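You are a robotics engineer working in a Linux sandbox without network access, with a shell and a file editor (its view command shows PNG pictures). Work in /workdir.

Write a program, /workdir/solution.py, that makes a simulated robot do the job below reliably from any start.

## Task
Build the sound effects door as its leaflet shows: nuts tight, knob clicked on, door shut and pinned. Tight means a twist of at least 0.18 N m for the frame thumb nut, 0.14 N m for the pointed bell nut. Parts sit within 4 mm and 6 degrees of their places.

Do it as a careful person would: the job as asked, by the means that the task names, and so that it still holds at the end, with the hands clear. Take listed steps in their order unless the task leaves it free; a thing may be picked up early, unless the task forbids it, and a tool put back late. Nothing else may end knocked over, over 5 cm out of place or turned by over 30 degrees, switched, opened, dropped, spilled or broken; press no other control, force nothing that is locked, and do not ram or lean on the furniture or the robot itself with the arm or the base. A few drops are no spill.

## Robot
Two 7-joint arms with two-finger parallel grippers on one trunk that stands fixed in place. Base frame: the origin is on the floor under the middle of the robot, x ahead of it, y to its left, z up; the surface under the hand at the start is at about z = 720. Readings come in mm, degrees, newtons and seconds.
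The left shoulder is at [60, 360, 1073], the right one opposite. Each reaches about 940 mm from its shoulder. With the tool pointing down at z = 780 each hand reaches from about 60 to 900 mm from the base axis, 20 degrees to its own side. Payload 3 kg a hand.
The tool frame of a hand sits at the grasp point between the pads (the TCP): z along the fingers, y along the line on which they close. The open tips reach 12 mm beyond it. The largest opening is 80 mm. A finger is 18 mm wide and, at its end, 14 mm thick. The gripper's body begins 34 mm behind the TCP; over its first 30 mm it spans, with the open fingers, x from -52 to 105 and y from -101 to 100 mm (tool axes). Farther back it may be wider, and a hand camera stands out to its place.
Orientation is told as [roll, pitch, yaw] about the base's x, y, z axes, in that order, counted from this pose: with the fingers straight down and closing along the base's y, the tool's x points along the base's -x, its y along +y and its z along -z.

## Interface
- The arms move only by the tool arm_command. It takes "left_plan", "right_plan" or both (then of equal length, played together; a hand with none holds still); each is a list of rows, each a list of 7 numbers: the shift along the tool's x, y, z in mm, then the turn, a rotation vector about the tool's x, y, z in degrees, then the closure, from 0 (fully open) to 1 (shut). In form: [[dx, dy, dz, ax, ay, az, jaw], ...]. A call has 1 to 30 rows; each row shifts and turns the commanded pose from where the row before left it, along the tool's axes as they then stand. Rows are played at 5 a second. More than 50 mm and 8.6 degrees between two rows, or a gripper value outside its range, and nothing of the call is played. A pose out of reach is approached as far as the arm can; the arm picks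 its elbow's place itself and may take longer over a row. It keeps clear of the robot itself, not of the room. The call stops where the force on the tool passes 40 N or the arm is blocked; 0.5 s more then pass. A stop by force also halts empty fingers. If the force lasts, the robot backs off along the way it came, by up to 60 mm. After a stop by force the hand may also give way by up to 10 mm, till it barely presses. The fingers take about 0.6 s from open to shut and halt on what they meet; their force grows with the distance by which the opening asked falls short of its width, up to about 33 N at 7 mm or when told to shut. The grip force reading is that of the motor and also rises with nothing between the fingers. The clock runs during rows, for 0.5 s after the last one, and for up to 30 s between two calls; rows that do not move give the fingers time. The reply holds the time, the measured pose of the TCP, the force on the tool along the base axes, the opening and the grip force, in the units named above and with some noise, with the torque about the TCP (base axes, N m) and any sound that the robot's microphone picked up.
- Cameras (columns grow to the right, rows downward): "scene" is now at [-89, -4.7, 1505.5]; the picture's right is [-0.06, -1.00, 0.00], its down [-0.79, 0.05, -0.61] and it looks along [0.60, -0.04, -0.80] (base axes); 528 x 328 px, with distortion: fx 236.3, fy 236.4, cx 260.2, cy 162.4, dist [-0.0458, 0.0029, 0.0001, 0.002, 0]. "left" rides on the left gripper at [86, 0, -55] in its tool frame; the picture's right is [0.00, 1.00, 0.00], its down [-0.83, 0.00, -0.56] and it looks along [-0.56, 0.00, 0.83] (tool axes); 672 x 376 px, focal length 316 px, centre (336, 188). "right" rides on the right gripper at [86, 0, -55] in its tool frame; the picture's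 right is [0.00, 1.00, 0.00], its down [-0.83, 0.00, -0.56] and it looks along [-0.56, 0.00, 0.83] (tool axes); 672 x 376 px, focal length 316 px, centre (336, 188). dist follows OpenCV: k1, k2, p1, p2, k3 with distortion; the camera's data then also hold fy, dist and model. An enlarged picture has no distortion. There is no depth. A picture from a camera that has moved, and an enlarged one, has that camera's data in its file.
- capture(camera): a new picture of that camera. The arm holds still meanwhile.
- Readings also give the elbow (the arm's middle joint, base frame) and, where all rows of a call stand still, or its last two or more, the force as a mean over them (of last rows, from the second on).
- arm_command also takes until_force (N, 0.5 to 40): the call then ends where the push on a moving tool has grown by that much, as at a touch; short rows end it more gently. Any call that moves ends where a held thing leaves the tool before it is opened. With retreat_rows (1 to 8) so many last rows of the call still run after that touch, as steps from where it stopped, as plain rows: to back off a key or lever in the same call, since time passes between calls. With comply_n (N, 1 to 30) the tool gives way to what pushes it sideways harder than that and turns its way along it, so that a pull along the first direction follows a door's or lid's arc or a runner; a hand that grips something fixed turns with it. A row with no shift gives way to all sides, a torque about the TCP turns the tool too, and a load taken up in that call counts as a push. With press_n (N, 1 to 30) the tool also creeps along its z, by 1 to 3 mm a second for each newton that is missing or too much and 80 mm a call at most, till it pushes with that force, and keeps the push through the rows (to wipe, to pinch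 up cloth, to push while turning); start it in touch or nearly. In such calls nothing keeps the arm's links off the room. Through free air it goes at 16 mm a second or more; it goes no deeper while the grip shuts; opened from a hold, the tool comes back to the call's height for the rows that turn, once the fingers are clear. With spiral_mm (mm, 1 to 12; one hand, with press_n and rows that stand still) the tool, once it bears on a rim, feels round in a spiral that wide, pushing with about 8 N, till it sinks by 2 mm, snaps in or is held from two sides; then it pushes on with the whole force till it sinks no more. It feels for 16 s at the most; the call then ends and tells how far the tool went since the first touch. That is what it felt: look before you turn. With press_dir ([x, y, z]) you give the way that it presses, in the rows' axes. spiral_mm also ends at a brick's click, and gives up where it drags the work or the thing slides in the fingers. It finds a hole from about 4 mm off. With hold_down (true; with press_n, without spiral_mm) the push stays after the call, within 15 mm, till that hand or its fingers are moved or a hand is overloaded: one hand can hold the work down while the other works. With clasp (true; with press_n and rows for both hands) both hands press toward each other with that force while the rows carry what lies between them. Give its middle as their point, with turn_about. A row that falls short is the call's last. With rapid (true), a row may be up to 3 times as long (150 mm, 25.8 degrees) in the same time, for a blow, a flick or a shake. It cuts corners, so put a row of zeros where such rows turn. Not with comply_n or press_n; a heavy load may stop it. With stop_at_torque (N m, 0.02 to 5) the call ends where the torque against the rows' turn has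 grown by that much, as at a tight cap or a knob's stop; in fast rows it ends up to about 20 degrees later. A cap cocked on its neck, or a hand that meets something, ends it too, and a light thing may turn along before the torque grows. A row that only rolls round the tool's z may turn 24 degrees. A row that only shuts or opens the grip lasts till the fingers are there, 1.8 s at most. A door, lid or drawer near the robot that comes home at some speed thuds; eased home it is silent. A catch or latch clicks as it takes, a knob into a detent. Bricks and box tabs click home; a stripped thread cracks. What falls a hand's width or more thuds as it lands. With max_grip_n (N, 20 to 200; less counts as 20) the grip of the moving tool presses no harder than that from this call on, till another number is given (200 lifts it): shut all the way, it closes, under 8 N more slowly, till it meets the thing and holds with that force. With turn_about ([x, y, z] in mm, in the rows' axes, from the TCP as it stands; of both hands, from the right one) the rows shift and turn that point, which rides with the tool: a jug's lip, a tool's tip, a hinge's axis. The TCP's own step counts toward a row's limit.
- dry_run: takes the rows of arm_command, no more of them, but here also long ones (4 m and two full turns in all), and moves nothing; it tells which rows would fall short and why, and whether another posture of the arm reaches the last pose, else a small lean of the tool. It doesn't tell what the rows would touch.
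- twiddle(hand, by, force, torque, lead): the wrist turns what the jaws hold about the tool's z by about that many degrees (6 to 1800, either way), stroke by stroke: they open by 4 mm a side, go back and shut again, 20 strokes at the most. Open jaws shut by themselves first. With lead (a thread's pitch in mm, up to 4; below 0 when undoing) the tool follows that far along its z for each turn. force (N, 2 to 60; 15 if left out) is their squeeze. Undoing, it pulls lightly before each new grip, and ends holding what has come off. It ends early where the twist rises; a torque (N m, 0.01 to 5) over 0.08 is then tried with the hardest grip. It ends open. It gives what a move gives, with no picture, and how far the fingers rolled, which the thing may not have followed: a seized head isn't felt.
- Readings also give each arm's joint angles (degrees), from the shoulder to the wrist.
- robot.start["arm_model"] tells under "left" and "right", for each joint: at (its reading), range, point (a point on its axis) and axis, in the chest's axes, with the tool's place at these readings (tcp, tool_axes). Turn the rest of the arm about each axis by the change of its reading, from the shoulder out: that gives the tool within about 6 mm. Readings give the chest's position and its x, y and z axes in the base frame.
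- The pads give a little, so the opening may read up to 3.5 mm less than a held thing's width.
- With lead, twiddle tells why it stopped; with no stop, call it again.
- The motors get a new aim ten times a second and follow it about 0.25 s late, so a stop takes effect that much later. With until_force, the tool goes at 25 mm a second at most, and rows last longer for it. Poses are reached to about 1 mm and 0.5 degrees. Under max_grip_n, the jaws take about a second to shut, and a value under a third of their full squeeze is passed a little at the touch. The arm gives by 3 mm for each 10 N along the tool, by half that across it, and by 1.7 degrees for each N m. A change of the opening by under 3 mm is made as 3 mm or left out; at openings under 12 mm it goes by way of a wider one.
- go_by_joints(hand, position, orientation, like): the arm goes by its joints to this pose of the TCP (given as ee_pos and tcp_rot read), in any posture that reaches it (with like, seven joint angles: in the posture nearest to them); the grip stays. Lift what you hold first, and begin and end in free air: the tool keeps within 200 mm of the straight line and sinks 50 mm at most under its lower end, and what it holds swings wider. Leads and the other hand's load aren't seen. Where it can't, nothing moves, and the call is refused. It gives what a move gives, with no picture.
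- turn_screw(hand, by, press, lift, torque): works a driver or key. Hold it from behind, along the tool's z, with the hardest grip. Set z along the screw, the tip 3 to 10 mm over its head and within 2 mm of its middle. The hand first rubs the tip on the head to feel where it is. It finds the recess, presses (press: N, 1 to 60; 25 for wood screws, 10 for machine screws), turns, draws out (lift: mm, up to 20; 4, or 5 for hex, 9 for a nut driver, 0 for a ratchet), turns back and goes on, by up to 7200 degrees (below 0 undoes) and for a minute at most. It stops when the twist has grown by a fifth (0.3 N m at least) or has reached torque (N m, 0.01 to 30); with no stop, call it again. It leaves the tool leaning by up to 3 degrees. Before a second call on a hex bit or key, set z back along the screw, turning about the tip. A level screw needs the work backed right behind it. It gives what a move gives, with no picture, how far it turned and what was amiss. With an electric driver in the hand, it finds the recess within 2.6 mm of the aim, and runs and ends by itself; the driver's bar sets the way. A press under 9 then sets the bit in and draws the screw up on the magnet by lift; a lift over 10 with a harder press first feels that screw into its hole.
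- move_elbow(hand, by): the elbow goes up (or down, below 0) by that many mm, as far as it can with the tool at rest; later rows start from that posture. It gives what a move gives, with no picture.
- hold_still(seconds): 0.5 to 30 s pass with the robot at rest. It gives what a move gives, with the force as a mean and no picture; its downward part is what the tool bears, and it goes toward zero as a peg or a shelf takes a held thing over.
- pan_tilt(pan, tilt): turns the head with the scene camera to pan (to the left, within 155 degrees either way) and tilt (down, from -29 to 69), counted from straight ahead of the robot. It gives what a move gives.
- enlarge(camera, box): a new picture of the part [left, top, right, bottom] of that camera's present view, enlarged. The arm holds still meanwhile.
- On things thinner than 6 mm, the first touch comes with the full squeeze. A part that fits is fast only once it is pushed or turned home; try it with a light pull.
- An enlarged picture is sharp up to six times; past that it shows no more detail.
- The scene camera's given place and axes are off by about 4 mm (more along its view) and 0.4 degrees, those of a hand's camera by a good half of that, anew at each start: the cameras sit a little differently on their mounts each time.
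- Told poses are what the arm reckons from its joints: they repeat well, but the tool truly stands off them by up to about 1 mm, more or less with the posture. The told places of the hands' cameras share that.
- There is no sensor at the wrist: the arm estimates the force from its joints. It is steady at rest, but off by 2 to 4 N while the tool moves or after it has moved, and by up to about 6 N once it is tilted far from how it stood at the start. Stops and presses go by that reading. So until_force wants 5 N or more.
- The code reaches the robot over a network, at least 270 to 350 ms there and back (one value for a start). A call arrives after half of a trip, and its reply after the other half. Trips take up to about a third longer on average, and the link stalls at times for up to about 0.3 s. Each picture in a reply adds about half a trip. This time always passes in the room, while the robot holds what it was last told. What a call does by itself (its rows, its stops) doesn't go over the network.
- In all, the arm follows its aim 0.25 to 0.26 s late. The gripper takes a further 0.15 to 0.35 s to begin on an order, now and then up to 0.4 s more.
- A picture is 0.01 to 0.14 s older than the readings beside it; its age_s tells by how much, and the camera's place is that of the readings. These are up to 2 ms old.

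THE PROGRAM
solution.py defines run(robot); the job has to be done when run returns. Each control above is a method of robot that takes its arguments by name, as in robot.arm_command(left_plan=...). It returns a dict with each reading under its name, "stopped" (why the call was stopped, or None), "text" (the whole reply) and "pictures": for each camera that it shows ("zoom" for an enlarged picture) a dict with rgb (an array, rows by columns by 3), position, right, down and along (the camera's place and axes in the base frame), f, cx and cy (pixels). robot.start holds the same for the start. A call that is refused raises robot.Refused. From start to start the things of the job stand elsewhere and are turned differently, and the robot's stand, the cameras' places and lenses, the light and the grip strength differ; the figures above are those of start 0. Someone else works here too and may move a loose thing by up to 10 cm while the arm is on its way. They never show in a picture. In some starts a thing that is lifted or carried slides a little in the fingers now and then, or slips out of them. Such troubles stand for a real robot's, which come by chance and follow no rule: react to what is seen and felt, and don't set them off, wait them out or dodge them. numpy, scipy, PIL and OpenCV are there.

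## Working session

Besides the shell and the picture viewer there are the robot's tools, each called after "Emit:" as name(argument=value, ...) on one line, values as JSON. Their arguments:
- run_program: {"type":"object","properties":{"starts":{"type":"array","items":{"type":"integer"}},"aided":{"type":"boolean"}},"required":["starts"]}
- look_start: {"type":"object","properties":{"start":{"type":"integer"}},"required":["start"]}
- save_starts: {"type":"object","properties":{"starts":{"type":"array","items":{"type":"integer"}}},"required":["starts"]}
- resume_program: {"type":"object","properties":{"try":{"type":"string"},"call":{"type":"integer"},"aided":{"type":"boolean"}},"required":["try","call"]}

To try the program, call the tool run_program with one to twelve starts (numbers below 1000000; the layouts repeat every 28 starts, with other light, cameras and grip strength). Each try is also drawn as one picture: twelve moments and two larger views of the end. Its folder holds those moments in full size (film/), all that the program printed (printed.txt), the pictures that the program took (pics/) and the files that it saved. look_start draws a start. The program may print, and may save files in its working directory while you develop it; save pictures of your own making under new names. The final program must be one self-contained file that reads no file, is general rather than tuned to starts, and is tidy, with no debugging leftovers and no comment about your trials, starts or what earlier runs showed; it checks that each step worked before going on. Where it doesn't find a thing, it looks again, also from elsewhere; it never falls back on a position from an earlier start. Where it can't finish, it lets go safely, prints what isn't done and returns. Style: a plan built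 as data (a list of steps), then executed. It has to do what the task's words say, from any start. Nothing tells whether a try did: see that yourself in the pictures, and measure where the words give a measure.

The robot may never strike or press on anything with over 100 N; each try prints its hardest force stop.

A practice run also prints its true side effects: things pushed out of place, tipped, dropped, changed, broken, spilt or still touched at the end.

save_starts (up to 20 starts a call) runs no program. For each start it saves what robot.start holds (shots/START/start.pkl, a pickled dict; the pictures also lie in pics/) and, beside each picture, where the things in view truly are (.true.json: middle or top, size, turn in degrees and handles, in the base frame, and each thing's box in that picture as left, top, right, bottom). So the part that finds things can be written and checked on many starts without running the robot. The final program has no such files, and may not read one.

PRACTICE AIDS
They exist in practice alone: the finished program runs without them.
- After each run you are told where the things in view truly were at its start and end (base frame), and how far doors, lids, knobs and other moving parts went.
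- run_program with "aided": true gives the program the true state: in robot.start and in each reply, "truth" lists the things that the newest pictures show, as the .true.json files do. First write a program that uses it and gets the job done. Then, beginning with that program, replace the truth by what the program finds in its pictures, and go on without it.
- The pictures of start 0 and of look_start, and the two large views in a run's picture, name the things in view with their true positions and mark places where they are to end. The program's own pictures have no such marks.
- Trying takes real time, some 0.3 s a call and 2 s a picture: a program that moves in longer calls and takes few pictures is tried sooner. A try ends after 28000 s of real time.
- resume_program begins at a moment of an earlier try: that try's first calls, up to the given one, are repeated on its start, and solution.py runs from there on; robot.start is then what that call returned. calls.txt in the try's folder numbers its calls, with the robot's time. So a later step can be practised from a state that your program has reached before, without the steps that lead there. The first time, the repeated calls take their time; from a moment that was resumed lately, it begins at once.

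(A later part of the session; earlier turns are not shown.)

```bash
cd /workdir; cat src/00* src/10* src/20* src/30*
```

```text
"""Builds the sound effects door as its leaflet shows.

Lengths are in mm and angles in degrees; poses are 4x4 matrices in the base frame.
Seen from the front of the finished door, a part's x points right, y back and z up.
"""
import contextlib
import functools
import itertools
from dataclasses import dataclass

import cv2
import numpy as np
from scipy.sparse.csgraph import dijkstra
from scipy.spatial import cKDTree
from scipy.spatial.transform import Rotation


# ---------------------------------------------------------------- geometry

X, Y, Z = np.eye(3)
TABLE_Z = 720.0
TOOL_DOWN = np.diag([-1.0, 1.0, -1.0, 1.0])


def unit(v):
    v = np.asarray(v, float)
    return v / np.maximum(np.linalg.norm(v, axis=-1, keepdims=True), 1e-12)


def dot(a, b):
    return np.einsum("...i,...i->...", a, b)


def frame(rotation=np.eye(3), position=(0, 0, 0)):
    pose = np.eye(4)
    pose[:3, :3], pose[:3, 3] = rotation, position
    return pose


def shift(*xyz):
    return frame(position=xyz[0] if len(xyz) == 1 else xyz)


def turn(axis, degrees):
    return frame(Rotation.from_rotvec(unit(axis) * degrees, degrees=True).as_matrix())


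def inv(pose):
    return frame(pose[:3, :3].T, -pose[:3, :3].T @ pose[:3, 3])


def apply(pose, points):
    return np.asarray(points, float) @ pose[:3, :3].T + pose[:3, 3]


def twist(pose):
    """A pose as its shift and its rotation vector."""
    return np.r_[pose[:3, 3], Rotation.from_matrix(pose[:3, :3]).as_rotvec(degrees=True)]


def from_twist(six):
    return frame(Rotation.from_rotvec(six[3:], degrees=True).as_matrix(), six[:3])


def gap(a, b):
    """The distance and the angle between two poses."""
    step = twist(inv(a) @ b)
    return np.linalg.norm(step[:3]), np.linalg.norm(step[3:])


def angle_between(a, b):
    return np.degrees(np.arccos(np.clip(dot(unit(a), unit(b)), -1, 1)))


def align(a, b):
    """The smallest turn that takes direction a to direction b."""
    axis = np.cross(a, b)
    if np.linalg.norm(axis) < 1e-9:
        axis = np.cross(a, X if abs(unit(a)[0]) < 0.9 else Y)
    return turn(axis, angle_between(a, b))


def heading(degrees):
    return np.array([np.cos(np.radians(degrees)), np.sin(np.radians(degrees)), 0.0])


def azimuth(v):
    return np.degrees(np.arctan2(v[1], v[0]))


# ---------------------------------------------------------------- shapes


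class Shape:
    """A rigid thing made of boxes, turned bodies and flat outlines.

    An edge sample holds its point, its tangent, the normals of the two faces that
    meet there, the radius by which it is rounded and whether it shows as a crease.
    A solid holds its pose, its half size and whether it is round about its z.
    """

    PITCH = 0.8

    def __init__(self):
        self.edges = np.zeros((0, 14))
        self.cones = []
        self.solids = []

    def _add(self, points, tangents, normal1, normal2, rounding, crease):
        columns = [points, tangents, normal1, normal2, [rounding, crease]]
        rows = [np.broadcast_to(c, (len(points), np.shape(c)[-1])) for c in columns]
        self.edges = np.vstack([self.edges, np.hstack(rows)])

    def line(self, a, b, normal1, normal2, rounding=0.0, crease=1.0):
        length = np.linalg.norm(b - a)
        if length > 2.0:
            along = np.arange(0.8, length - 0.7, self.PITCH)[:, None]
            self._add(a + along * unit(b - a), unit(b - a), normal1, normal2, rounding, crease)
        return self

    def box(self, low, high, rounding=0.0, at=np.eye(4), edges=True):
        low, high = np.array(low, float), np.array(high, float)
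        pose, half = at @ shift((low + high) / 2), (high - low) / 2
        self.solids.append((pose, half, False))
        axes, inner = pose[:3, :3].T, half - rounding
        for i, s, t in itertools.product(range(3 if edges else 0), (-1, 1), (-1, 1)):
            j, k = (i + 1) % 3, (i + 2) % 3
            middle = pose[:3, 3] + s * inner[j] * axes[j] + t * inner[k] * axes[k]
            self.line(middle - inner[i] * axes[i], middle + inner[i] * axes[i],
                      s * axes[j], t * axes[k], rounding, 0.4 if rounding else 1.0)
        return self

    def outline(self, low, high):
        """A flat rectangle that faces up or to the front."""
        low, high = np.array(low, float), np.array(high, float)
        normal = Z if low[2] == high[2] else -Y
        across = (high - low) * X
        corners = [low, low + across, high, high - across]
        for a, b in zip(corners, corners[1:] + corners[:1]):
            self.line(a, b, normal, normal)
        return self

    def ring(self, radius, height, normal1=(0, 1), normal2=(0, 1), at=np.eye(4), crease=1.0):
        """A circle round the z of at; the normals are given as (outward, upward)."""
        angles = np.linspace(0, 2 * np.pi, int(2 * np.pi * radius / self.PITCH) + 6, endpoint=False)
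        out = np.c_[np.cos(angles), np.sin(angles), 0 * angles] @ at[:3, :3].T
        axis = at[:3, 2]
        self._add(at[:3, 3] + radius * out + height * axis, np.cross(axis, out),
                  normal1[0] * out + normal1[1] * axis, normal2[0] * out + normal2[1] * axis, 0.0, crease)
        return self

    def lathe(self, profile, at=np.eye(4)):
        """A turned body; its profile of (radius, height) runs from the bottom up."""
        profile = np.array(profile, float)
        steps = np.diff(profile, axis=0)
        normals = [(0, -1), *unit(np.c_[steps[:, 1], -steps[:, 0]]), (0, 1)]
        for (radius, height), below, above in zip(profile, normals, normals[1:]):
            self.ring(radius, height, below, above, at, float(angle_between(below, above) > 55))
        for a, b, normal in zip(profile, profile[1:], normals[1:]):
            if b[1] - a[1] > 0.4:
                self.cones.append((at, a, b, normal))
                radius = (a[0] + b[0]) / 2
                half = np.array([radius, radius, (b[1] - a[1]) / 2])
                self.solids.append((at @ shift(0, 0, (a[1] + b[1]) / 2), half, True))
        return self

    def contour(self, eye):
        """Points, tangents, outward directions and weights of the edges that face the eye."""
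        point, tangent, normal1, normal2 = (self.edges[:, i:i + 3] for i in (0, 3, 6, 9))
        sight = unit(eye - point)
        facing1, facing2 = dot(normal1, sight), dot(normal2, sight)
        crease = (facing1 > 0) & (facing2 > 0)
        across = unit(np.cross(tangent, sight))
        across *= np.where(dot(across, normal1 + normal2) < 0, -1, 1)[:, None]
        point = point + self.edges[:, 12:13] * np.where(crease[:, None], unit(normal1 + normal2), across)
        weight = np.where(crease, self.edges[:, 13], 1.0) * (np.maximum(facing1, facing2) > 0.05)
        weight = weight * (np.abs(dot(tangent, sight)) < 0.97)
        found = [np.c_[point, tangent, weight][weight > 0]]
        for at, a, b, normal in self.cones:
            local = apply(inv(at), eye)
            cosine = (normal @ a - normal[1] * local[2]) / max(normal[0] * np.hypot(*local[:2]), 1e-9)
            length = np.linalg.norm(b - a)
            if abs(cosine) < 0.97 and length > 1.5:
                along = np.arange(0.5, length - 0.4, self.PITCH)[:, None] / length
                for side in (-1, 1):
                    out = heading(azimuth(local) + side * np.degrees(np.arccos(cosine)))
                    ends = apply(at, [a[0] * out + a[1] * Z, b[0] * out + b[1] * Z])
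                    run = ends[1] - ends[0]
                    found.append(np.c_[ends[0] + along * run, along * 0 + unit(run), along * 0 + 1])
        found = np.vstack(found)
        return found[:, :3], found[:, 3:6], found[:, 6]

    def placed(self, pose):
        return [(pose @ at, half, is_round) for at, half, is_round in self.solids]


def skin(solids, spacing=5.0):
    """Points all over the surfaces of some solids."""
    found = [np.zeros((0, 3))]
    for pose, half, is_round in solids:
        ticks = [np.linspace(-h, h, int(2 * h / spacing) + 2) for h in half]
        grid = np.stack(np.meshgrid(*ticks), axis=-1).reshape(-1, 3)
        grid = grid[np.any(np.abs(grid) >= half - 1e-6, axis=1)]
        if is_round:
            grid[:, :2] = unit(grid[:, :2]) * np.abs(grid[:, :2]).max(axis=1, keepdims=True)
        found.append(apply(pose, grid))
    return np.vstack(found)


def distance_to(local, half, is_round):
    """The distance of points, given in a solid's own axes, from that solid (below 0 inside)."""
    over = np.abs(local) - half
    if is_round:
        over = np.stack([np.hypot(local[..., 0], local[..., 1]) - half[0], over[..., 2]], axis=-1)
    return np.linalg.norm(np.maximum(over, 0), axis=-1) + np.minimum(over.max(axis=-1), 0)


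def hidden(points, eye, solids, grown=-0.35):
    """Which points a solid hides from the eye."""
    blocked = np.zeros(len(points), bool)
    rays = points - eye
    lengths = np.linalg.norm(rays, axis=1)
    for pose, half, is_round in solids:
        half = np.maximum(half + grown, 0.05)
        to_solid = pose[:3, 3] - eye
        near = np.flatnonzero(to_solid @ to_solid - (rays @ to_solid / lengths) ** 2 < half @ half)
        if not len(near):
            continue
        origin, ray = apply(inv(pose), eye), rays[near] @ pose[:3, :3] + 1e-9
        first, second = (-half - origin) / ray, (half - origin) / ray
        enter, leave = np.minimum(first, second), np.maximum(first, second)
        if is_round:
            a, b = dot(ray[:, :2], ray[:, :2]), ray[:, :2] @ origin[:2]
            square = b * b - a * (origin[:2] @ origin[:2] - half[0] ** 2)
            root = np.sqrt(np.maximum(square, 0))
            enter[:, :2], leave[:, :2] = ((-b - root) / a)[:, None], ((-b + root) / a)[:, None]
        enter, leave = enter.max(axis=1), leave.min(axis=1)
        blocked[near] |= (enter < leave) & (enter > 0) & (enter < 1)
    return blocked


# ---------------------------------------------------------------- the kit

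SOCKET_X, SOCKET_Y = 70.0, 16.1
PLINTH_HEIGHT, POST_HEIGHT, TENON_LENGTH, STUD_TOP = 40.0, 165.2, 32.0, 195.2
PINTLE = np.array([6.0, -22.5, 23.8])
KNUCKLE = np.array([-63.3, -14.55, 20.15])
HINGE_SPACING = 94.35
LATCH_EYE = np.array([-4.0, -27.9, 96.15])
HASP_EYE = np.array([66.35, -19.95, 101.5])
SPINDLE = shift(30.8, -7.85, 58.15) @ turn(X, 90)
DOOR_BACK = 13.85
DOOR_HEIGHT, LINTEL_HEIGHT, PILLAR_TOP, BELL_STUD_TOP = 157.0, 17.8, 39.3, 53.0
PIN_SHANK, PIN_LENGTH = 26.1, 42.0
DOME_SEAT, DOME_HEIGHT = 23.0, 18.4
LEAFLET_PAGE = shift(0, -94.2, 0) @ turn(X, -28.8)


def plinth_shape():
    shape = Shape().box((-115, -62.5, -38), (115, 62.5, 0), 1.4).outline((-45.1, -52.05, 0.5), (45.1, -21.9, 0.5))
    for x in (-SOCKET_X, SOCKET_X):
        shape.outline((x - 10, SOCKET_Y - 10, 0), (x + 10, SOCKET_Y + 10, 0))
    return shape


def post_shape():
    shape = Shape().box((-14, -14, 0), (14, 14, POST_HEIGHT), 1.0)
    shape.box((-9.9, -9.9, -TENON_LENGTH), (9.9, 9.9, 1), 1.0)
    return shape.lathe([(2.9, POST_HEIGHT), (2.9, STUD_TOP - 1.5), (1.7, STUD_TOP)])


def hinge_post_shape():
    shape = post_shape()
    for low, tip in ((0, 20.2), (HINGE_SPACING, 15.2)):
        at = shift(PINTLE + low * Z)
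        shape.box((-13, 7.15, -17), (6.9, 8.5, -0.9), at=at).box((-5.8, -4.9, -6.75), (5.8, 8.5, 0), 0.5, at)
        shape.lathe([(2.5, 0), (2.5, tip - 2), (1.3, tip)], at)
    return shape


def latch_post_shape():
    shape = post_shape().box((-23.1, -0.8, 3.8), (-13, 7, 161.4), 0.7).box((-13, -15, 74.3), (6.8, -14, 96.1))
    at = shift(LATCH_EYE)
    return shape.lathe([(7.75, -8.1), (7.75, 0)], at).ring(4.7, 0, at=at)


def door_shape():
    shape = Shape().box((-52.6, -6, 0), (52.6, 6, DOOR_HEIGHT), 0.7)
    for low in (0, HINGE_SPACING):
        at = shift(KNUCKLE + low * Z)
        shape.lathe([(6.2, 0), (6.2, 11)], at).ring(3.4, 11, at=at).box((13.3, 6.55, 0.8), (44.1, 9, 11.6), at=at)
    at = shift(HASP_EYE)
    shape.lathe([(7.8, -7), (7.8, 0)], at).ring(4.6, 0, at=at).box((26.7, -8, 92), (52, -5, 103.5))
    return shape.lathe([(11, -2.8), (11, 0)], SPINDLE).lathe([(2.75, 0), (2.75, 8.3), (1.75, 9.3)], SPINDLE)


def lintel_shape():
    shape = Shape().box((-98, -14, 0), (98, 14, LINTEL_HEIGHT))
    for x in (-SOCKET_X, SOCKET_X):
        shape.ring(3.8, LINTEL_HEIGHT, at=shift(x, 0, 0))
    shape.lathe([(6.8, LINTEL_HEIGHT), (6.8, PILLAR_TOP - 1), (5.8, PILLAR_TOP)])
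    return shape.lathe([(3, PILLAR_TOP), (3, BELL_STUD_TOP - 1.5), (2, BELL_STUD_TOP)]).ring(2, BELL_STUD_TOP)


def dome_shape():
    shape = Shape().lathe([(25, 0), (25, 9.2), (21.1, 14.8), (11.9, 18.4)]).ring(25, 9.2, (1, 0), (0.8, 0.6))
    return shape.ring(11.9, 18.4).ring(3.1, 18.4, crease=2.0)


def rest_shape():
    shape = Shape().box((-40, -30, 0), (40, 30, 7.2), 0.7)
    return shape.box((-40, -16.6, 7), (40, -6.85, 23.6), 0.7).box((-40, 6.85, 7), (40, 16.6, 23.6), 0.7)


def leaflet_shape():
    shape = Shape().box((-210, 0, 0), (210, 2, 300), at=LEAFLET_PAGE).box((65, -0.1, 12), (190, 0, 81), at=LEAFLET_PAGE)
    return shape.box((-200, 0, 0), (200, 2, 262), at=shift(0, 94, 0) @ turn(X, 10), edges=False)


SHAPES = {
    "plinth": plinth_shape(),
    "hinge post": hinge_post_shape(),
    "latch post": latch_post_shape(),
    "door": door_shape(),
    "lintel": lintel_shape(),
    "thumb nut": Shape().lathe([(7.7, 0), (7.7, 4.2)]).lathe([(12.9, 4.2), (12.9, 15)]).ring(3.05, 15),
    "bell nut": Shape().lathe([(10.75, 0), (10.75, 14.2), (6.7, 20.4), (0.9, 23.5)]),
    "dome": dome_shape(),
    "knob": Shape().lathe([(7.9, 0), (7.9, 12)]).lathe([(10, 12), (13.45, 13.7), (13.45, 22.5), (12.9, 23.8),
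                                                        (8.2, 26.5)]),
    "pin": Shape().lathe([(1.4, 0), (2.8, 4), (2.8, PIN_SHANK)]).lathe([(6.7, PIN_SHANK), (6.7, 40.5),
                                                                        (5.4, PIN_LENGTH)]),
    "door rest": rest_shape(),
    "pin block": Shape().box((-18, -18, 0), (18, 18, 30), 1.0).outline((-3.3, -3.3, 30), (3.3, 3.3, 30)),
    "leaflet": leaflet_shape(),
}
ROUND = ("thumb nut", "bell nut", "dome", "knob", "pin")


def resting(kind, up, raised=0.0):
    """A part's pose over the spot of the table on which it rests with this direction up."""
    turned = align(up, Z)
    points = apply(turned, skin(SHAPES[kind].solids, 2.0))
    low, high = points.min(axis=0), points.max(axis=0)
    return shift(-(low[0] + high[0]) / 2, -(low[1] + high[1]) / 2, raised - low[2]) @ turned


def on_table(x, y, yaw):
    return shift(x, y, TABLE_Z) @ turn(Z, yaw)


LAID_OUT = {kind: np.eye(4) for kind in SHAPES} | {
    "plinth": shift(0, 0, PLINTH_HEIGHT), "door": shift(0, 0, 8), "pin": resting("pin", Y),
    "hinge post": resting("hinge post", -Y), "latch post": resting("latch post", -Y)}


class Thing:
    """A part of the kit, or something that stands beside it."""

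    def __init__(self, name, kind):
        self.name, self.kind, self.shape = name, kind, SHAPES[kind]
        self.skin = skin(self.shape.solids, 10.0 if kind == "leaflet" else 4.0)
        spins = 12 if kind in ROUND else {"lintel": 2, "pin block": 4}.get(kind, 1)
        self.symmetries = np.array([turn(Z, 360 * i / spins) for i in range(spins)])
        self.pose, self.rest = None, LAID_OUT[kind]
        self.fitted_by, self.last_seen = None, None

    def lose(self):
        self.last_seen, self.pose, self.fitted_by = self.pose[:3, 3], None, None

    def spot(self):
        """The spot of the table on which it rests."""
        ground = self.pose @ inv(self.rest)
        return on_table(*ground[:2, 3], azimuth(ground[:3, 0]))

    def spin(self, symmetry):
        """Counts its axes anew; it stays as it is."""
        self.pose, self.rest = self.pose @ symmetry, self.rest @ symmetry

    def yaws(self, rest, step):
        """The turns about the vertical that make a difference to it as it rests."""
        return np.arange(0, 360 / len(self.symmetries) if abs(rest[2, 2]) > 0.99 else 360, 90 if self.stands_round(rest) else step)

    def stands_round(self, rest):
        return self.kind in ROUND and abs(rest[2, 2]) > 0.99

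    def stencil(self, rest):
        """Points within its painted body and points round it at which the table shows, as it rests on a spot."""
        if self.kind == "leaflet":
            inside = [(x, 0, z) for x in range(-200, 201, 40) for z in range(8, 190, 30) if x < 50 or z > 90]
            around = [(x, 0, z) for x in (-222, 222) for z in range(20, 150, 30)] + [(x, 0, -12) for x in range(-200, 201, 30)]
            return apply(LEAFLET_PAGE, inside), apply(LEAFLET_PAGE, around)
        body = [(at, np.maximum(half - 1.5, 0.1), is_round) for at, half, is_round in self.shape.solids if half[0] > 5]
        inside = np.random.default_rng(0).permutation(apply(rest, skin(body, 3.0)))[:60]
        outward = np.array([heading(side) for side in range(0, 360, 15)])
        outline = apply(rest, self.skin) * (1, 1, 0)
        rim = outline[np.argmax(outline @ outward.T, axis=0)] + 8 * outward
        lengths = np.r_[0, np.cumsum(np.linalg.norm(np.roll(rim, -1, axis=0) - rim, axis=1))]
        around = [np.interp(np.linspace(0, lengths[-1], 25)[:-1], lengths, [*axis, axis[0]]) for axis in rim.T]
        return inside, np.transpose(around)

    def solids(self):
        return self.shape.placed(self.pose)

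    def points(self):
        return apply(self.pose, self.skin)
```

```bash
cd /workdir; cat src/40* src/45* src/47*
```

```text
# ---------------------------------------------------------------- pictures

OVERVIEW_FOCUS = 1000.0


def told_pose(data):
    axes = Rotation.from_matrix(np.array([data["right"], data["down"], data["along"]]).T)
    return frame(axes.as_matrix(), data["position"])


def stitched(tiles):
    """The data of one picture that is pieced together from overlapping enlargements, each with its own exposure."""
    whole, centre = np.zeros((900, 1500, 3), np.float32), np.array([750, 570])
    for tile in tiles:
        scale = OVERVIEW_FOCUS / tile["f"]
        warp = np.c_[np.eye(2) * scale, centre - 0.5 - np.array([tile["cx"] - 0.5, tile["cy"] - 0.5]) * scale]
        piece = cv2.warpAffine(tile["rgb"], warp, (1500, 900), flags=cv2.INTER_CUBIC) + np.float32(0.1)
        inside = cv2.warpAffine(np.ones(tile["rgb"].shape[:2], np.uint8), warp, (1500, 900))
        inside = cv2.erode(inside, np.ones((7, 7))) > 0
        shared = inside & (whole[..., 1] > 0)
        gain = np.median(whole[shared] / np.maximum(piece[shared], 1)) if shared.any() else 1
        whole[inside & ~shared] = piece[inside & ~shared] * gain
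    return {"rgb": np.clip(whole, 0, 255), "f": OVERVIEW_FOCUS, "cx": centre[0], "cy": centre[1]}


class Picture:
    """A picture without distortion.

    Its camera sits at lens on a carrier (a tool, or the head) that stood at stance;
    blockers are the solids of the robot at that moment.
    """

    def __init__(self, data, camera, stance, lens, blockers):
        self.camera, self.stance, self.lens, self.blockers = camera, stance, lens, blockers
        self.rgb, self.eye = data["rgb"], stance @ lens
        self.f, self.centre = data["f"], np.array([data["cx"], data["cy"]]) - 0.5
        self.size = np.array(self.rgb.shape[1::-1])
        self._smooth = {}

    def project(self, points):
        return self.pixels(apply(inv(self.eye), points))

    def pixels(self, local):
        return local[..., :2] / np.maximum(local[..., 2:], 1.0) * self.f + self.centre

    def shows(self, pixels, border=0):
        return np.all((pixels >= border) & (pixels <= self.size - 1 - border), axis=-1)

    def smooth(self, sigma):
        if sigma not in self._smooth:
            lifted = np.sqrt(self.rgb.astype(np.float32) + 12) * 22
            self._smooth[sigma] = cv2.GaussianBlur(lifted, (0, 0), sigma)
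        return self._smooth[sigma]

    def edges_near(self, pixels, normals, reach):
        """Offsets and strengths of the strongest colour steps along each normal."""
        step = max(0.5, reach / 16)
        image = self.smooth(0.7 if step < 1 else 1.4)
        offsets = np.arange(-reach - 2 * step, reach + 2.1 * step, step)
        tangents = normals[:, ::-1] * (1, -1)
        profile = 0
        for slide in (-1.5, 0, 1.5):
            at = (pixels + slide * tangents)[:, None] + offsets[None, :, None] * normals[:, None]
            profile = profile + cv2.remap(image, at.astype(np.float32), None, cv2.INTER_CUBIC,
                                          borderMode=cv2.BORDER_REPLICATE) / 3
        slope = np.linalg.norm(profile[:, 2:] - profile[:, :-2], axis=2) / (2 * min(step, 1.0))
        before, middle, after = slope[:, :-2], slope[:, 1:-1], slope[:, 2:]
        strength = np.where((middle >= before) & (middle > after), middle, 0)
        between = 0.5 * (after - before) / np.maximum(2 * middle - before - after, 1e-6)
        best = np.argsort(-strength, axis=1)[:, :4]
        found = offsets[2:-2] + step * np.clip(between, -0.5, 0.5)
        return np.take_along_axis(found, best, 1), np.take_along_axis(strength, best, 1)


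# ---------------------------------------------------------------- fitting shapes to pictures


class Unknown:
    """A pose to be refined, with the spread (mm, degrees, own axes) of its first guess."""

    def __init__(self, pose, spread):
        self.guess, self.pose = pose, pose
        self.stiffness = np.diag(1 / np.square(np.maximum(spread, 1e-3)))
        self.error = np.array(spread, float)


def chain_pose(chain):
    """The product of a list of poses and unknown poses."""
    pose = np.eye(4)
    for link in chain:
        pose = pose @ getattr(link, "pose", link)
    return pose


def chain_slopes(chain, points, directions):
    """How far each unknown's twist moves the points along the directions."""
    pose = np.eye(4)
    for link in chain:
        pose = pose @ getattr(link, "pose", link)
        if isinstance(link, Unknown):
            arm, along = apply(inv(pose), points), directions @ pose[:3, :3]
            yield link, np.c_[along, np.radians(np.cross(arm, along))]


class Match:
    """The visible edges of one shape in one picture, and the colour steps found near them."""

    def __init__(self, picture, eye_chain, shape, chain, solids, reach_mm):
        self.picture, self.eye_chain, self.chain = picture, eye_chain, chain
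        eye, pose = chain_pose(eye_chain), chain_pose(chain)
        points, tangents, weights = shape.contour(apply(inv(pose), eye[:3, 3]))
        local = apply(inv(eye) @ pose, points)
        keep = np.flatnonzero((local[:, 2] > 20) & picture.shows(picture.pixels(local), 5))
        self.mm = np.median(local[keep, 2]) / picture.f if len(keep) else 1.0
        stride = max(1, int(3 * self.mm / Shape.PITCH), len(keep) // 700)
        keep = keep[::stride]
        keep = keep[~hidden(apply(pose, points[keep]), eye[:3, 3], solids)]
        self.points, self.weights = points[keep], weights[keep]
        if len(keep):
            self.origins = picture.pixels(local[keep])
            ahead = picture.pixels(apply(inv(eye) @ pose, self.points + 0.1 * tangents[keep]))
            self.normals = unit(ahead - self.origins)[:, ::-1] * (1, -1)
            self.reach = float(np.clip(reach_mm / self.mm, 2.5, 48))
            self.offsets, strengths = picture.edges_near(self.origins, self.normals, self.reach)
            self.trust = strengths ** 2 / (strengths ** 2 + 25) * (strengths > 2.5)
            self.trust *= np.sqrt(strengths / np.maximum(strengths[:, :1], 1e-6))

    def misses(self):
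        """How far (pixels) each found step lies from where its edge is now expected."""
        local = apply(inv(chain_pose(self.eye_chain)) @ chain_pose(self.chain), self.points)
        moved = dot(self.picture.pixels(local) - self.origins, self.normals)
        return self.offsets - moved[:, None], local

    def equations(self, narrowing):
        misses, local = self.misses()
        width = max(self.reach * narrowing, 0.8, 0.12 / self.mm)
        fits = self.trust / (1 + (misses / width) ** 2) ** 2
        pick = np.argmax(fits, axis=1)[:, None]
        miss, weight = np.take_along_axis(misses, pick, 1)[:, 0], np.take_along_axis(fits, pick, 1)[:, 0]
        eye, pose = chain_pose(self.eye_chain), chain_pose(self.chain)
        per_mm = np.c_[self.normals, -dot(self.normals, local[:, :2]) / local[:, 2]] * self.picture.f / local[:, 2:]
        points, directions = apply(pose, self.points), per_mm @ eye[:3, :3].T
        slopes = [*chain_slopes(self.chain, points, directions),
                  *chain_slopes(self.eye_chain, points, -directions)]
        noise = 0.4 + 0.15 / self.mm
        return slopes, miss, weight * self.weights * min(1.0, 150 / len(miss)) / noise ** 2

    def biases(self):
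        """The errors (pixels) that all samples share: small shifts of the outline, and its swelling."""
        outward = self.origins - self.origins.mean(axis=0)
        swell = dot(outward, self.normals) / max(np.sqrt(dot(outward, outward).mean()), 1.0)
        return np.c_[0.08 * self.normals, 0.25 * swell] / self.mm

    def agreement(self):
        """The weight of the edges that were found where expected, and of all edges."""
        close = np.abs(self.misses()[0]) < max(1.0, 0.35 / self.mm)
        return self.weights @ np.any(close & (self.trust > 0.3), axis=1), self.weights.sum()


def fit(views, items, blockers=(), reaches=(5, 2.5, 1.2, 0.8)):
    """Refines all unknown poses so that the shapes' edges lie on the pictures' edges.

    views holds (picture, chain of its camera, solids that hide things in it alone, own items),
    items holds (shape, chain). Returns for each item the share of its edges that were found.
    """
    chains = [v[1] for v in views] + [c for v in views for _, c in v[3]] + [c for _, c in items]
    unknowns = list({id(u): u for chain in chains for u in chain if isinstance(u, Unknown)}.values())
    column = {id(u): slice(6 * i, 6 * i + 6) for i, u in enumerate(unknowns)}
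    for reach in reaches:
        solids = list(blockers) + [s for shape, chain in items for s in shape.placed(chain_pose(chain))]
        matches = [(i, Match(picture, eye_chain, shape, chain, solids + extra, reach))
                   for picture, eye_chain, extra, own in views
                   for i, (shape, chain) in enumerate(list(items) + list(own))]
        matches = [(i, match) for i, match in matches if len(match.points)]
        for narrowing in (0.8, 0.5, 0.35, 0.25, 0.2, 0.2):
            normal, pull = np.zeros((6 * len(unknowns),) * 2), np.zeros(6 * len(unknowns))
            for u in unknowns:
                normal[column[id(u)], column[id(u)]] = u.stiffness
                pull[column[id(u)]] = -u.stiffness @ twist(inv(u.guess) @ u.pose)
            for _, match in matches:
                slopes, miss, weight = match.equations(narrowing)
                rows = np.zeros((len(miss), len(pull)))
                for u, slope in slopes:
                    rows[:, column[id(u)]] += slope
                biases = match.biases()
                shared = biases.T * weight
                weighted = rows.T * weight - (shared @ rows).T @ np.linalg.solve(np.eye(3) + shared @ biases, shared)
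                normal += weighted @ rows
                pull += weighted @ miss
            step = np.linalg.solve(normal, pull)
            for u in unknowns:
                u.pose = u.pose @ from_twist(step[column[id(u)]])
    errors = np.sqrt(np.diag(np.linalg.inv(normal)))
    for u in unknowns:
        u.error = errors[column[id(u)]]
    totals = [sum((np.array(m.agreement()) for j, m in matches if j == i), np.zeros(2)) for i in range(len(items))]
    return [found / max(expected, 10.0) for found, expected in totals]



# ---------------------------------------------------------------- finding things by colour and outline

ANY = (-999, 999)
TEAK, BEECH = (ANY, (0, 59), (0.2, 9)), (ANY, (55, 86), (0.22, 9))
PAINTS = {  # ranges of lightness, hue and saturation, all counted from the table's own colour
    "table": ((-0.7, 0.3), ANY, (-1, 0.045)),
    "plain": ((-0.8, 9), ANY, (-1, 0.22)),
    "leaflet": ((0.1, 9), ANY, (0.03, 0.2)),
    "plinth": TEAK, "door rest": TEAK, "pin block": TEAK,
    "hinge post": BEECH, "latch post": BEECH, "lintel": BEECH,
    "door": ((-9, -0.2), (68, 175), (0.18, 9)),
    "bell nut": (ANY, (68, 90), (0.5, 9)),
    "pin": (ANY, (-15, 25), (0.4, 9)),
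    "thumb nut": ((-9, -0.4), ANY, (-1, 0.2)),
    "knob": ((-0.15, 9), (0, 110), (0.045, 0.32)),
    "dome": ((-0.8, 9), (0, 110), (0.03, 0.2)),
}


def ground(middle, radius, spacing):
    """Points of the table's plane within a circle."""
    ticks = np.arange(-radius, radius + 1, spacing)
    x, y = (axis.ravel() for axis in np.meshgrid(ticks, ticks))
    return np.c_[x + middle[0], y + middle[1], 0 * x + TABLE_Z][np.hypot(x, y) <= radius]


class Search:
    """Looks for things that rest on the table in one picture, whose middle shows mostly the table."""

    def __init__(self, picture):
        self.picture, self.maps = picture, {}
        self.middle = picture.eye[:3, 3] + picture.eye[:3, 2] * (TABLE_Z - picture.eye[2, 3]) / picture.eye[2, 2]
        bare = ground(self.middle, 220, 6)
        logs = np.log(cv2.GaussianBlur(picture.rgb.astype(np.float32), (0, 0), 1.2) + 6)
        tints = np.dstack([logs.mean(axis=2), logs[..., 0] - logs[..., 1], logs[..., 1] - logs[..., 2]])
        bare = bare[~hidden(bare, picture.eye[:3, 3], picture.blockers)]
        samples = np.array([self.read(tint, bare, np.nan) for tint in tints.transpose(2, 0, 1)]).T
        samples = np.vstack([samples[np.isfinite(samples[:, 0])], [[4.8, 0.03, 0.05]] * 20])
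        for _ in range(2):
            off_colour = np.hypot(*(samples - np.median(samples, axis=0)).T[1:])
            samples = samples[np.argsort(off_colour)[:len(samples) * 2 // 3]]
        light, red, yellow = (tints - np.median(samples, axis=0)).transpose(2, 0, 1)
        self.measures = light, np.degrees(np.arctan2(yellow, red)), np.hypot(red, yellow)

    def read(self, image, points, beyond):
        """The image's values where the points show."""
        return self.lookup(image, apply(inv(self.picture.eye), points), beyond)

    def lookup(self, image, local, beyond):
        pixels = np.where(local[..., 2:] > 20, self.picture.pixels(local), -1).astype(np.float32)
        rows = np.resize(pixels, (pixels.size // 2048 + 1, 1024, 2))
        values = cv2.remap(image.astype(np.float32, copy=False), rows, None, cv2.INTER_NEAREST, borderValue=beyond)
        return values.ravel()[:pixels.size // 2].reshape(pixels.shape[:-1])

    def painted(self, kind):
        """For each pixel, from 0 to 1, how well it matches the paint of this kind of thing."""
        if kind not in self.maps:
            margins = [np.minimum(measure - low, high - measure) / softness
                       for measure, (low, high), softness in zip(self.measures, PAINTS[kind], (0.2, 6, 0.03))]
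            self.maps[kind] = np.clip(np.min(margins, axis=0) + 0.5, 0, 1).astype(np.float32)
        return self.maps[kind]

    def edge_distances(self):
        """For each of eight directions, how far every pixel is from an edge that runs about that way."""
        slopes = [cv2.Sobel(self.picture.smooth(1.0), cv2.CV_32F, *order) for order in ((1, 0), (0, 1))]
        strongest = np.hypot(*slopes).argmax(axis=2)[..., None]
        across, down = (np.take_along_axis(slope, strongest, 2)[..., 0] for slope in slopes)
        edges, bins = cv2.Canny(np.int16(across), np.int16(down), 16, 34, L2gradient=True) > 0, np.arctan2(down, across) * 8 / np.pi
        return [cv2.distanceTransform(np.uint8(~(edges & (np.abs((bins - k + 4) % 8 - 4) < 0.9))), cv2.DIST_L2, 3)
                for k in range(8)]

    def colour_scores(self, stencil, kind, places, yaw):
        """How well a thing at each place would cover its paint, with the bare table round it."""
        to_eye, paint = inv(self.picture.eye), self.painted(kind)
        local = np.float32(apply(to_eye, places))[:, None]
        inside, around = (local + np.float32(points @ (to_eye @ turn(Z, yaw))[:3, :3].T) for points in stencil)
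        return (self.lookup(paint, inside, 0.4).mean(axis=1)
                + 0.3 * self.lookup(self.painted("table") - paint, around, 0).mean(axis=1))

    def outline_scores(self, shape, pose, moves, tolerance, solids):
        """How near to the picture's edges the shape's edges would lie after each move."""
        eye = self.picture.eye
        points, tangents, _ = shape.contour(apply(inv(pose), eye[:3, 3]))
        few = slice(None, None, len(points) // 160 + 1)
        points, ahead = apply(pose, points[few]), apply(pose, points[few] + tangents[few])
        seen = ~hidden(points, eye[:3, 3], shape.placed(pose) + solids)
        points, run = points[seen], self.picture.project(ahead[seen]) - self.picture.project(points[seen])
        bins = np.rint(np.arctan2(run[:, 0], -run[:, 1]) * 8 / np.pi) % 8
        local, reach = np.float32(apply(inv(eye), points + moves[:, None])), tolerance * self.picture.f
        misses = [self.lookup(self.edge_distances[k], local[:, bins == k], np.nan) * local[:, bins == k, 2] / reach
                  for k in range(8)]
        return np.nan_to_num(np.maximum(1 - np.hstack(misses), 0), nan=0.4).sum(axis=1) / max(len(points), 30)

    def guesses(self, thing, rest, area, solids):
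        """The likeliest spots of a thing, first by its paint and then by its outline, and how coarse they are."""
        stencil, eye = thing.stencil(rest), self.picture.eye[:3, 3]
        size = np.linalg.norm(stencil[1], axis=1).max()
        spacing = float(np.clip(size / 9, 3, 14))
        yaws, places = thing.yaws(rest, 4 if size > 200 else 6 if size > 60 else 10), area(spacing)
        centres = places + stencil[0][:, 2].mean() * Z
        to_paint = self.read(cv2.distanceTransform(np.uint8(self.painted(thing.kind) < 0.7), cv2.DIST_L2, 3), centres, 0)
        near = to_paint * np.linalg.norm(centres - eye, axis=1) / self.picture.f < size / 2
        near &= self.picture.shows(self.picture.project(centres))
        places = places[near][~hidden(centres[near], eye, solids + self.picture.blockers)]
        scores, spots = np.array([self.colour_scores(stencil, thing.kind, places, yaw) for yaw in yaws]), []
        least, moves = max(0.45, scores.max(initial=0) - 0.35), ground((0, 0), 3.5 * spacing, spacing / 2) - TABLE_Z * Z
        for _ in range(14):
            if scores.max(initial=0) <= least:
                break
            place = places[scores.max(axis=0).argmax()]
            close = np.linalg.norm(places - place, axis=1) < 3.2 * spacing
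            by_yaw, cases = scores[:, close].max(axis=1), []
            for yaw in yaws[by_yaw > by_yaw.max() - 0.25]:
                both = (self.colour_scores(stencil, thing.kind, place + moves, yaw) / 2 + self.outline_scores(
                    thing.shape, on_table(*place[:2], yaw) @ rest, moves, spacing * 0.8, solids))
                cases.append((both.max(), on_table(*(place + moves[both.argmax()])[:2], yaw)))
            spots += sorted(cases, key=lambda case: -case[0])[:3]
            scores[:, close] = 0
        return [spot for _, spot in sorted(spots, key=lambda case: -case[0])[:7]], spacing

    def judge(self, thing, rest, spot, spacing, solids):
        """The pose that a guess refines to, and from 0 to 1 how well the picture bears it out."""
        chain = [Unknown(spot, (spacing, spacing, 1, 0.1, 0.1, 8)), rest]
        view = (self.picture, [self.picture.eye], self.picture.blockers, [])
        share, = fit([view], [(thing.shape, chain)], solids, np.maximum(np.multiply((0.6, 0.3, 0.15, 0), spacing), 1.2))
        inside = apply(chain[0].pose, thing.stencil(rest)[0])
        paint = self.read(self.painted(thing.kind), inside, np.nan)
        paint = paint[np.isfinite(paint) & ~hidden(inside, self.picture.eye[:3, 3], solids + self.picture.blockers)]
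        return share * min(1.0, 0.25 + paint.sum() / max(len(paint), len(inside) / 3)), chain_pose(chain)

    def find(self, thing, rests, middle, radius, others, table):
        """The score, pose and rest for each place within a circle at which the thing seems to be, the best first.

        What lies right against the leaflet counts for less: it may be one of the leaflet's drawings.
        """
        solids, found = [solid for other in others for solid in other.solids()], [(0.0, None, None)]
        taken, printed = (cKDTree(np.vstack([other.points()[:, :2] for other in some] + [[0, 0]]))
                          for some in (others, [other for other in others if other.kind == "leaflet"]))

        def area(spacing):
            places = ground(middle, radius, spacing)
            places = places[table.margin(places) > -30]
            return places[taken.query(places[:, :2], distance_upper_bound=9)[0] > 8]

        for rest in rests:
            spots, spacing = self.guesses(thing, rest, area, solids)
            for spot in spots:
                score, pose = self.judge(thing, rest, spot, spacing, solids)
                points = apply(pose, thing.skin[::3])
                if not any(overlaps(points, solid) for solid in solids):
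                    found.append((score * (0.75 if printed.query(points[:, :2])[0].min() < 12 else 1), pose, rest))
        return sorted(found, key=lambda case: -case[0])


def overlaps(points, solid):
    pose, half, is_round = solid
    return distance_to(apply(inv(pose), points), half, is_round).min() < -3


class Table:
    """How far the table reaches, and what stands on it that is no part of the job."""

    CELL, CORNER, CELLS = 4.0, np.array([100.0, -1100.0]), (350, 550)

    def __init__(self, search):
        self.clutter = np.zeros((0, 3))
        x, y = np.indices(self.CELLS) * self.CELL + self.CORNER[:, None, None]
        self.grid = np.dstack([x, y, 0 * x + TABLE_Z])
        grey = cv2.morphologyEx(np.uint8(search.read(search.painted("table"), self.grid, 0) > 0.5),
                                cv2.MORPH_OPEN, np.ones((4, 4)))
        _, labels, stats, _ = cv2.connectedComponentsWithStats(grey, connectivity=4)
        largest = np.uint8(labels == 1 + np.argmax(stats[1:, cv2.CC_STAT_AREA], keepdims=True))
        top = cv2.fillConvexPoly(0 * grey, cv2.convexHull(cv2.findNonZero(largest)), 1)
        self.margins = self.CELL * (cv2.distanceTransform(top, cv2.DIST_L2, 3) - cv2.distanceTransform(1 - top, cv2.DIST_L2, 3))

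    def margin(self, points):
        """How far inside the table's edge the points lie."""
        cells = np.clip(np.rint((points[..., :2] - self.CORNER) / self.CELL), 0, np.subtract(self.CELLS, 1)).astype(int)
        return self.margins[cells[..., 0], cells[..., 1]]

    def note_clutter(self, search, solids):
        """Whatever is coloured or dark beside the known solids counts as a heap, the wider the higher."""
        picture = search.picture
        taken = (search.read(search.painted("plain"), self.grid, 1) < 0.5) & (self.margins > 25)
        taken[taken] = ~hidden(self.grid[taken], picture.eye[:3, 3], solids + picture.blockers, 12)
        taken = cv2.morphologyEx(np.uint8(taken), cv2.MORPH_CLOSE, np.ones((4, 4)))
        heights = 8 + 1.5 * self.CELL * cv2.distanceTransform(taken, cv2.DIST_L2, 3)
        self.clutter = (self.grid + np.minimum(heights, 60)[..., None] * Z)[taken > 0][::2]

    def clear_round(self, points):
        self.clutter = self.clutter[cKDTree(points[:, :2]).query(self.clutter[:, :2])[0] > 20]
```

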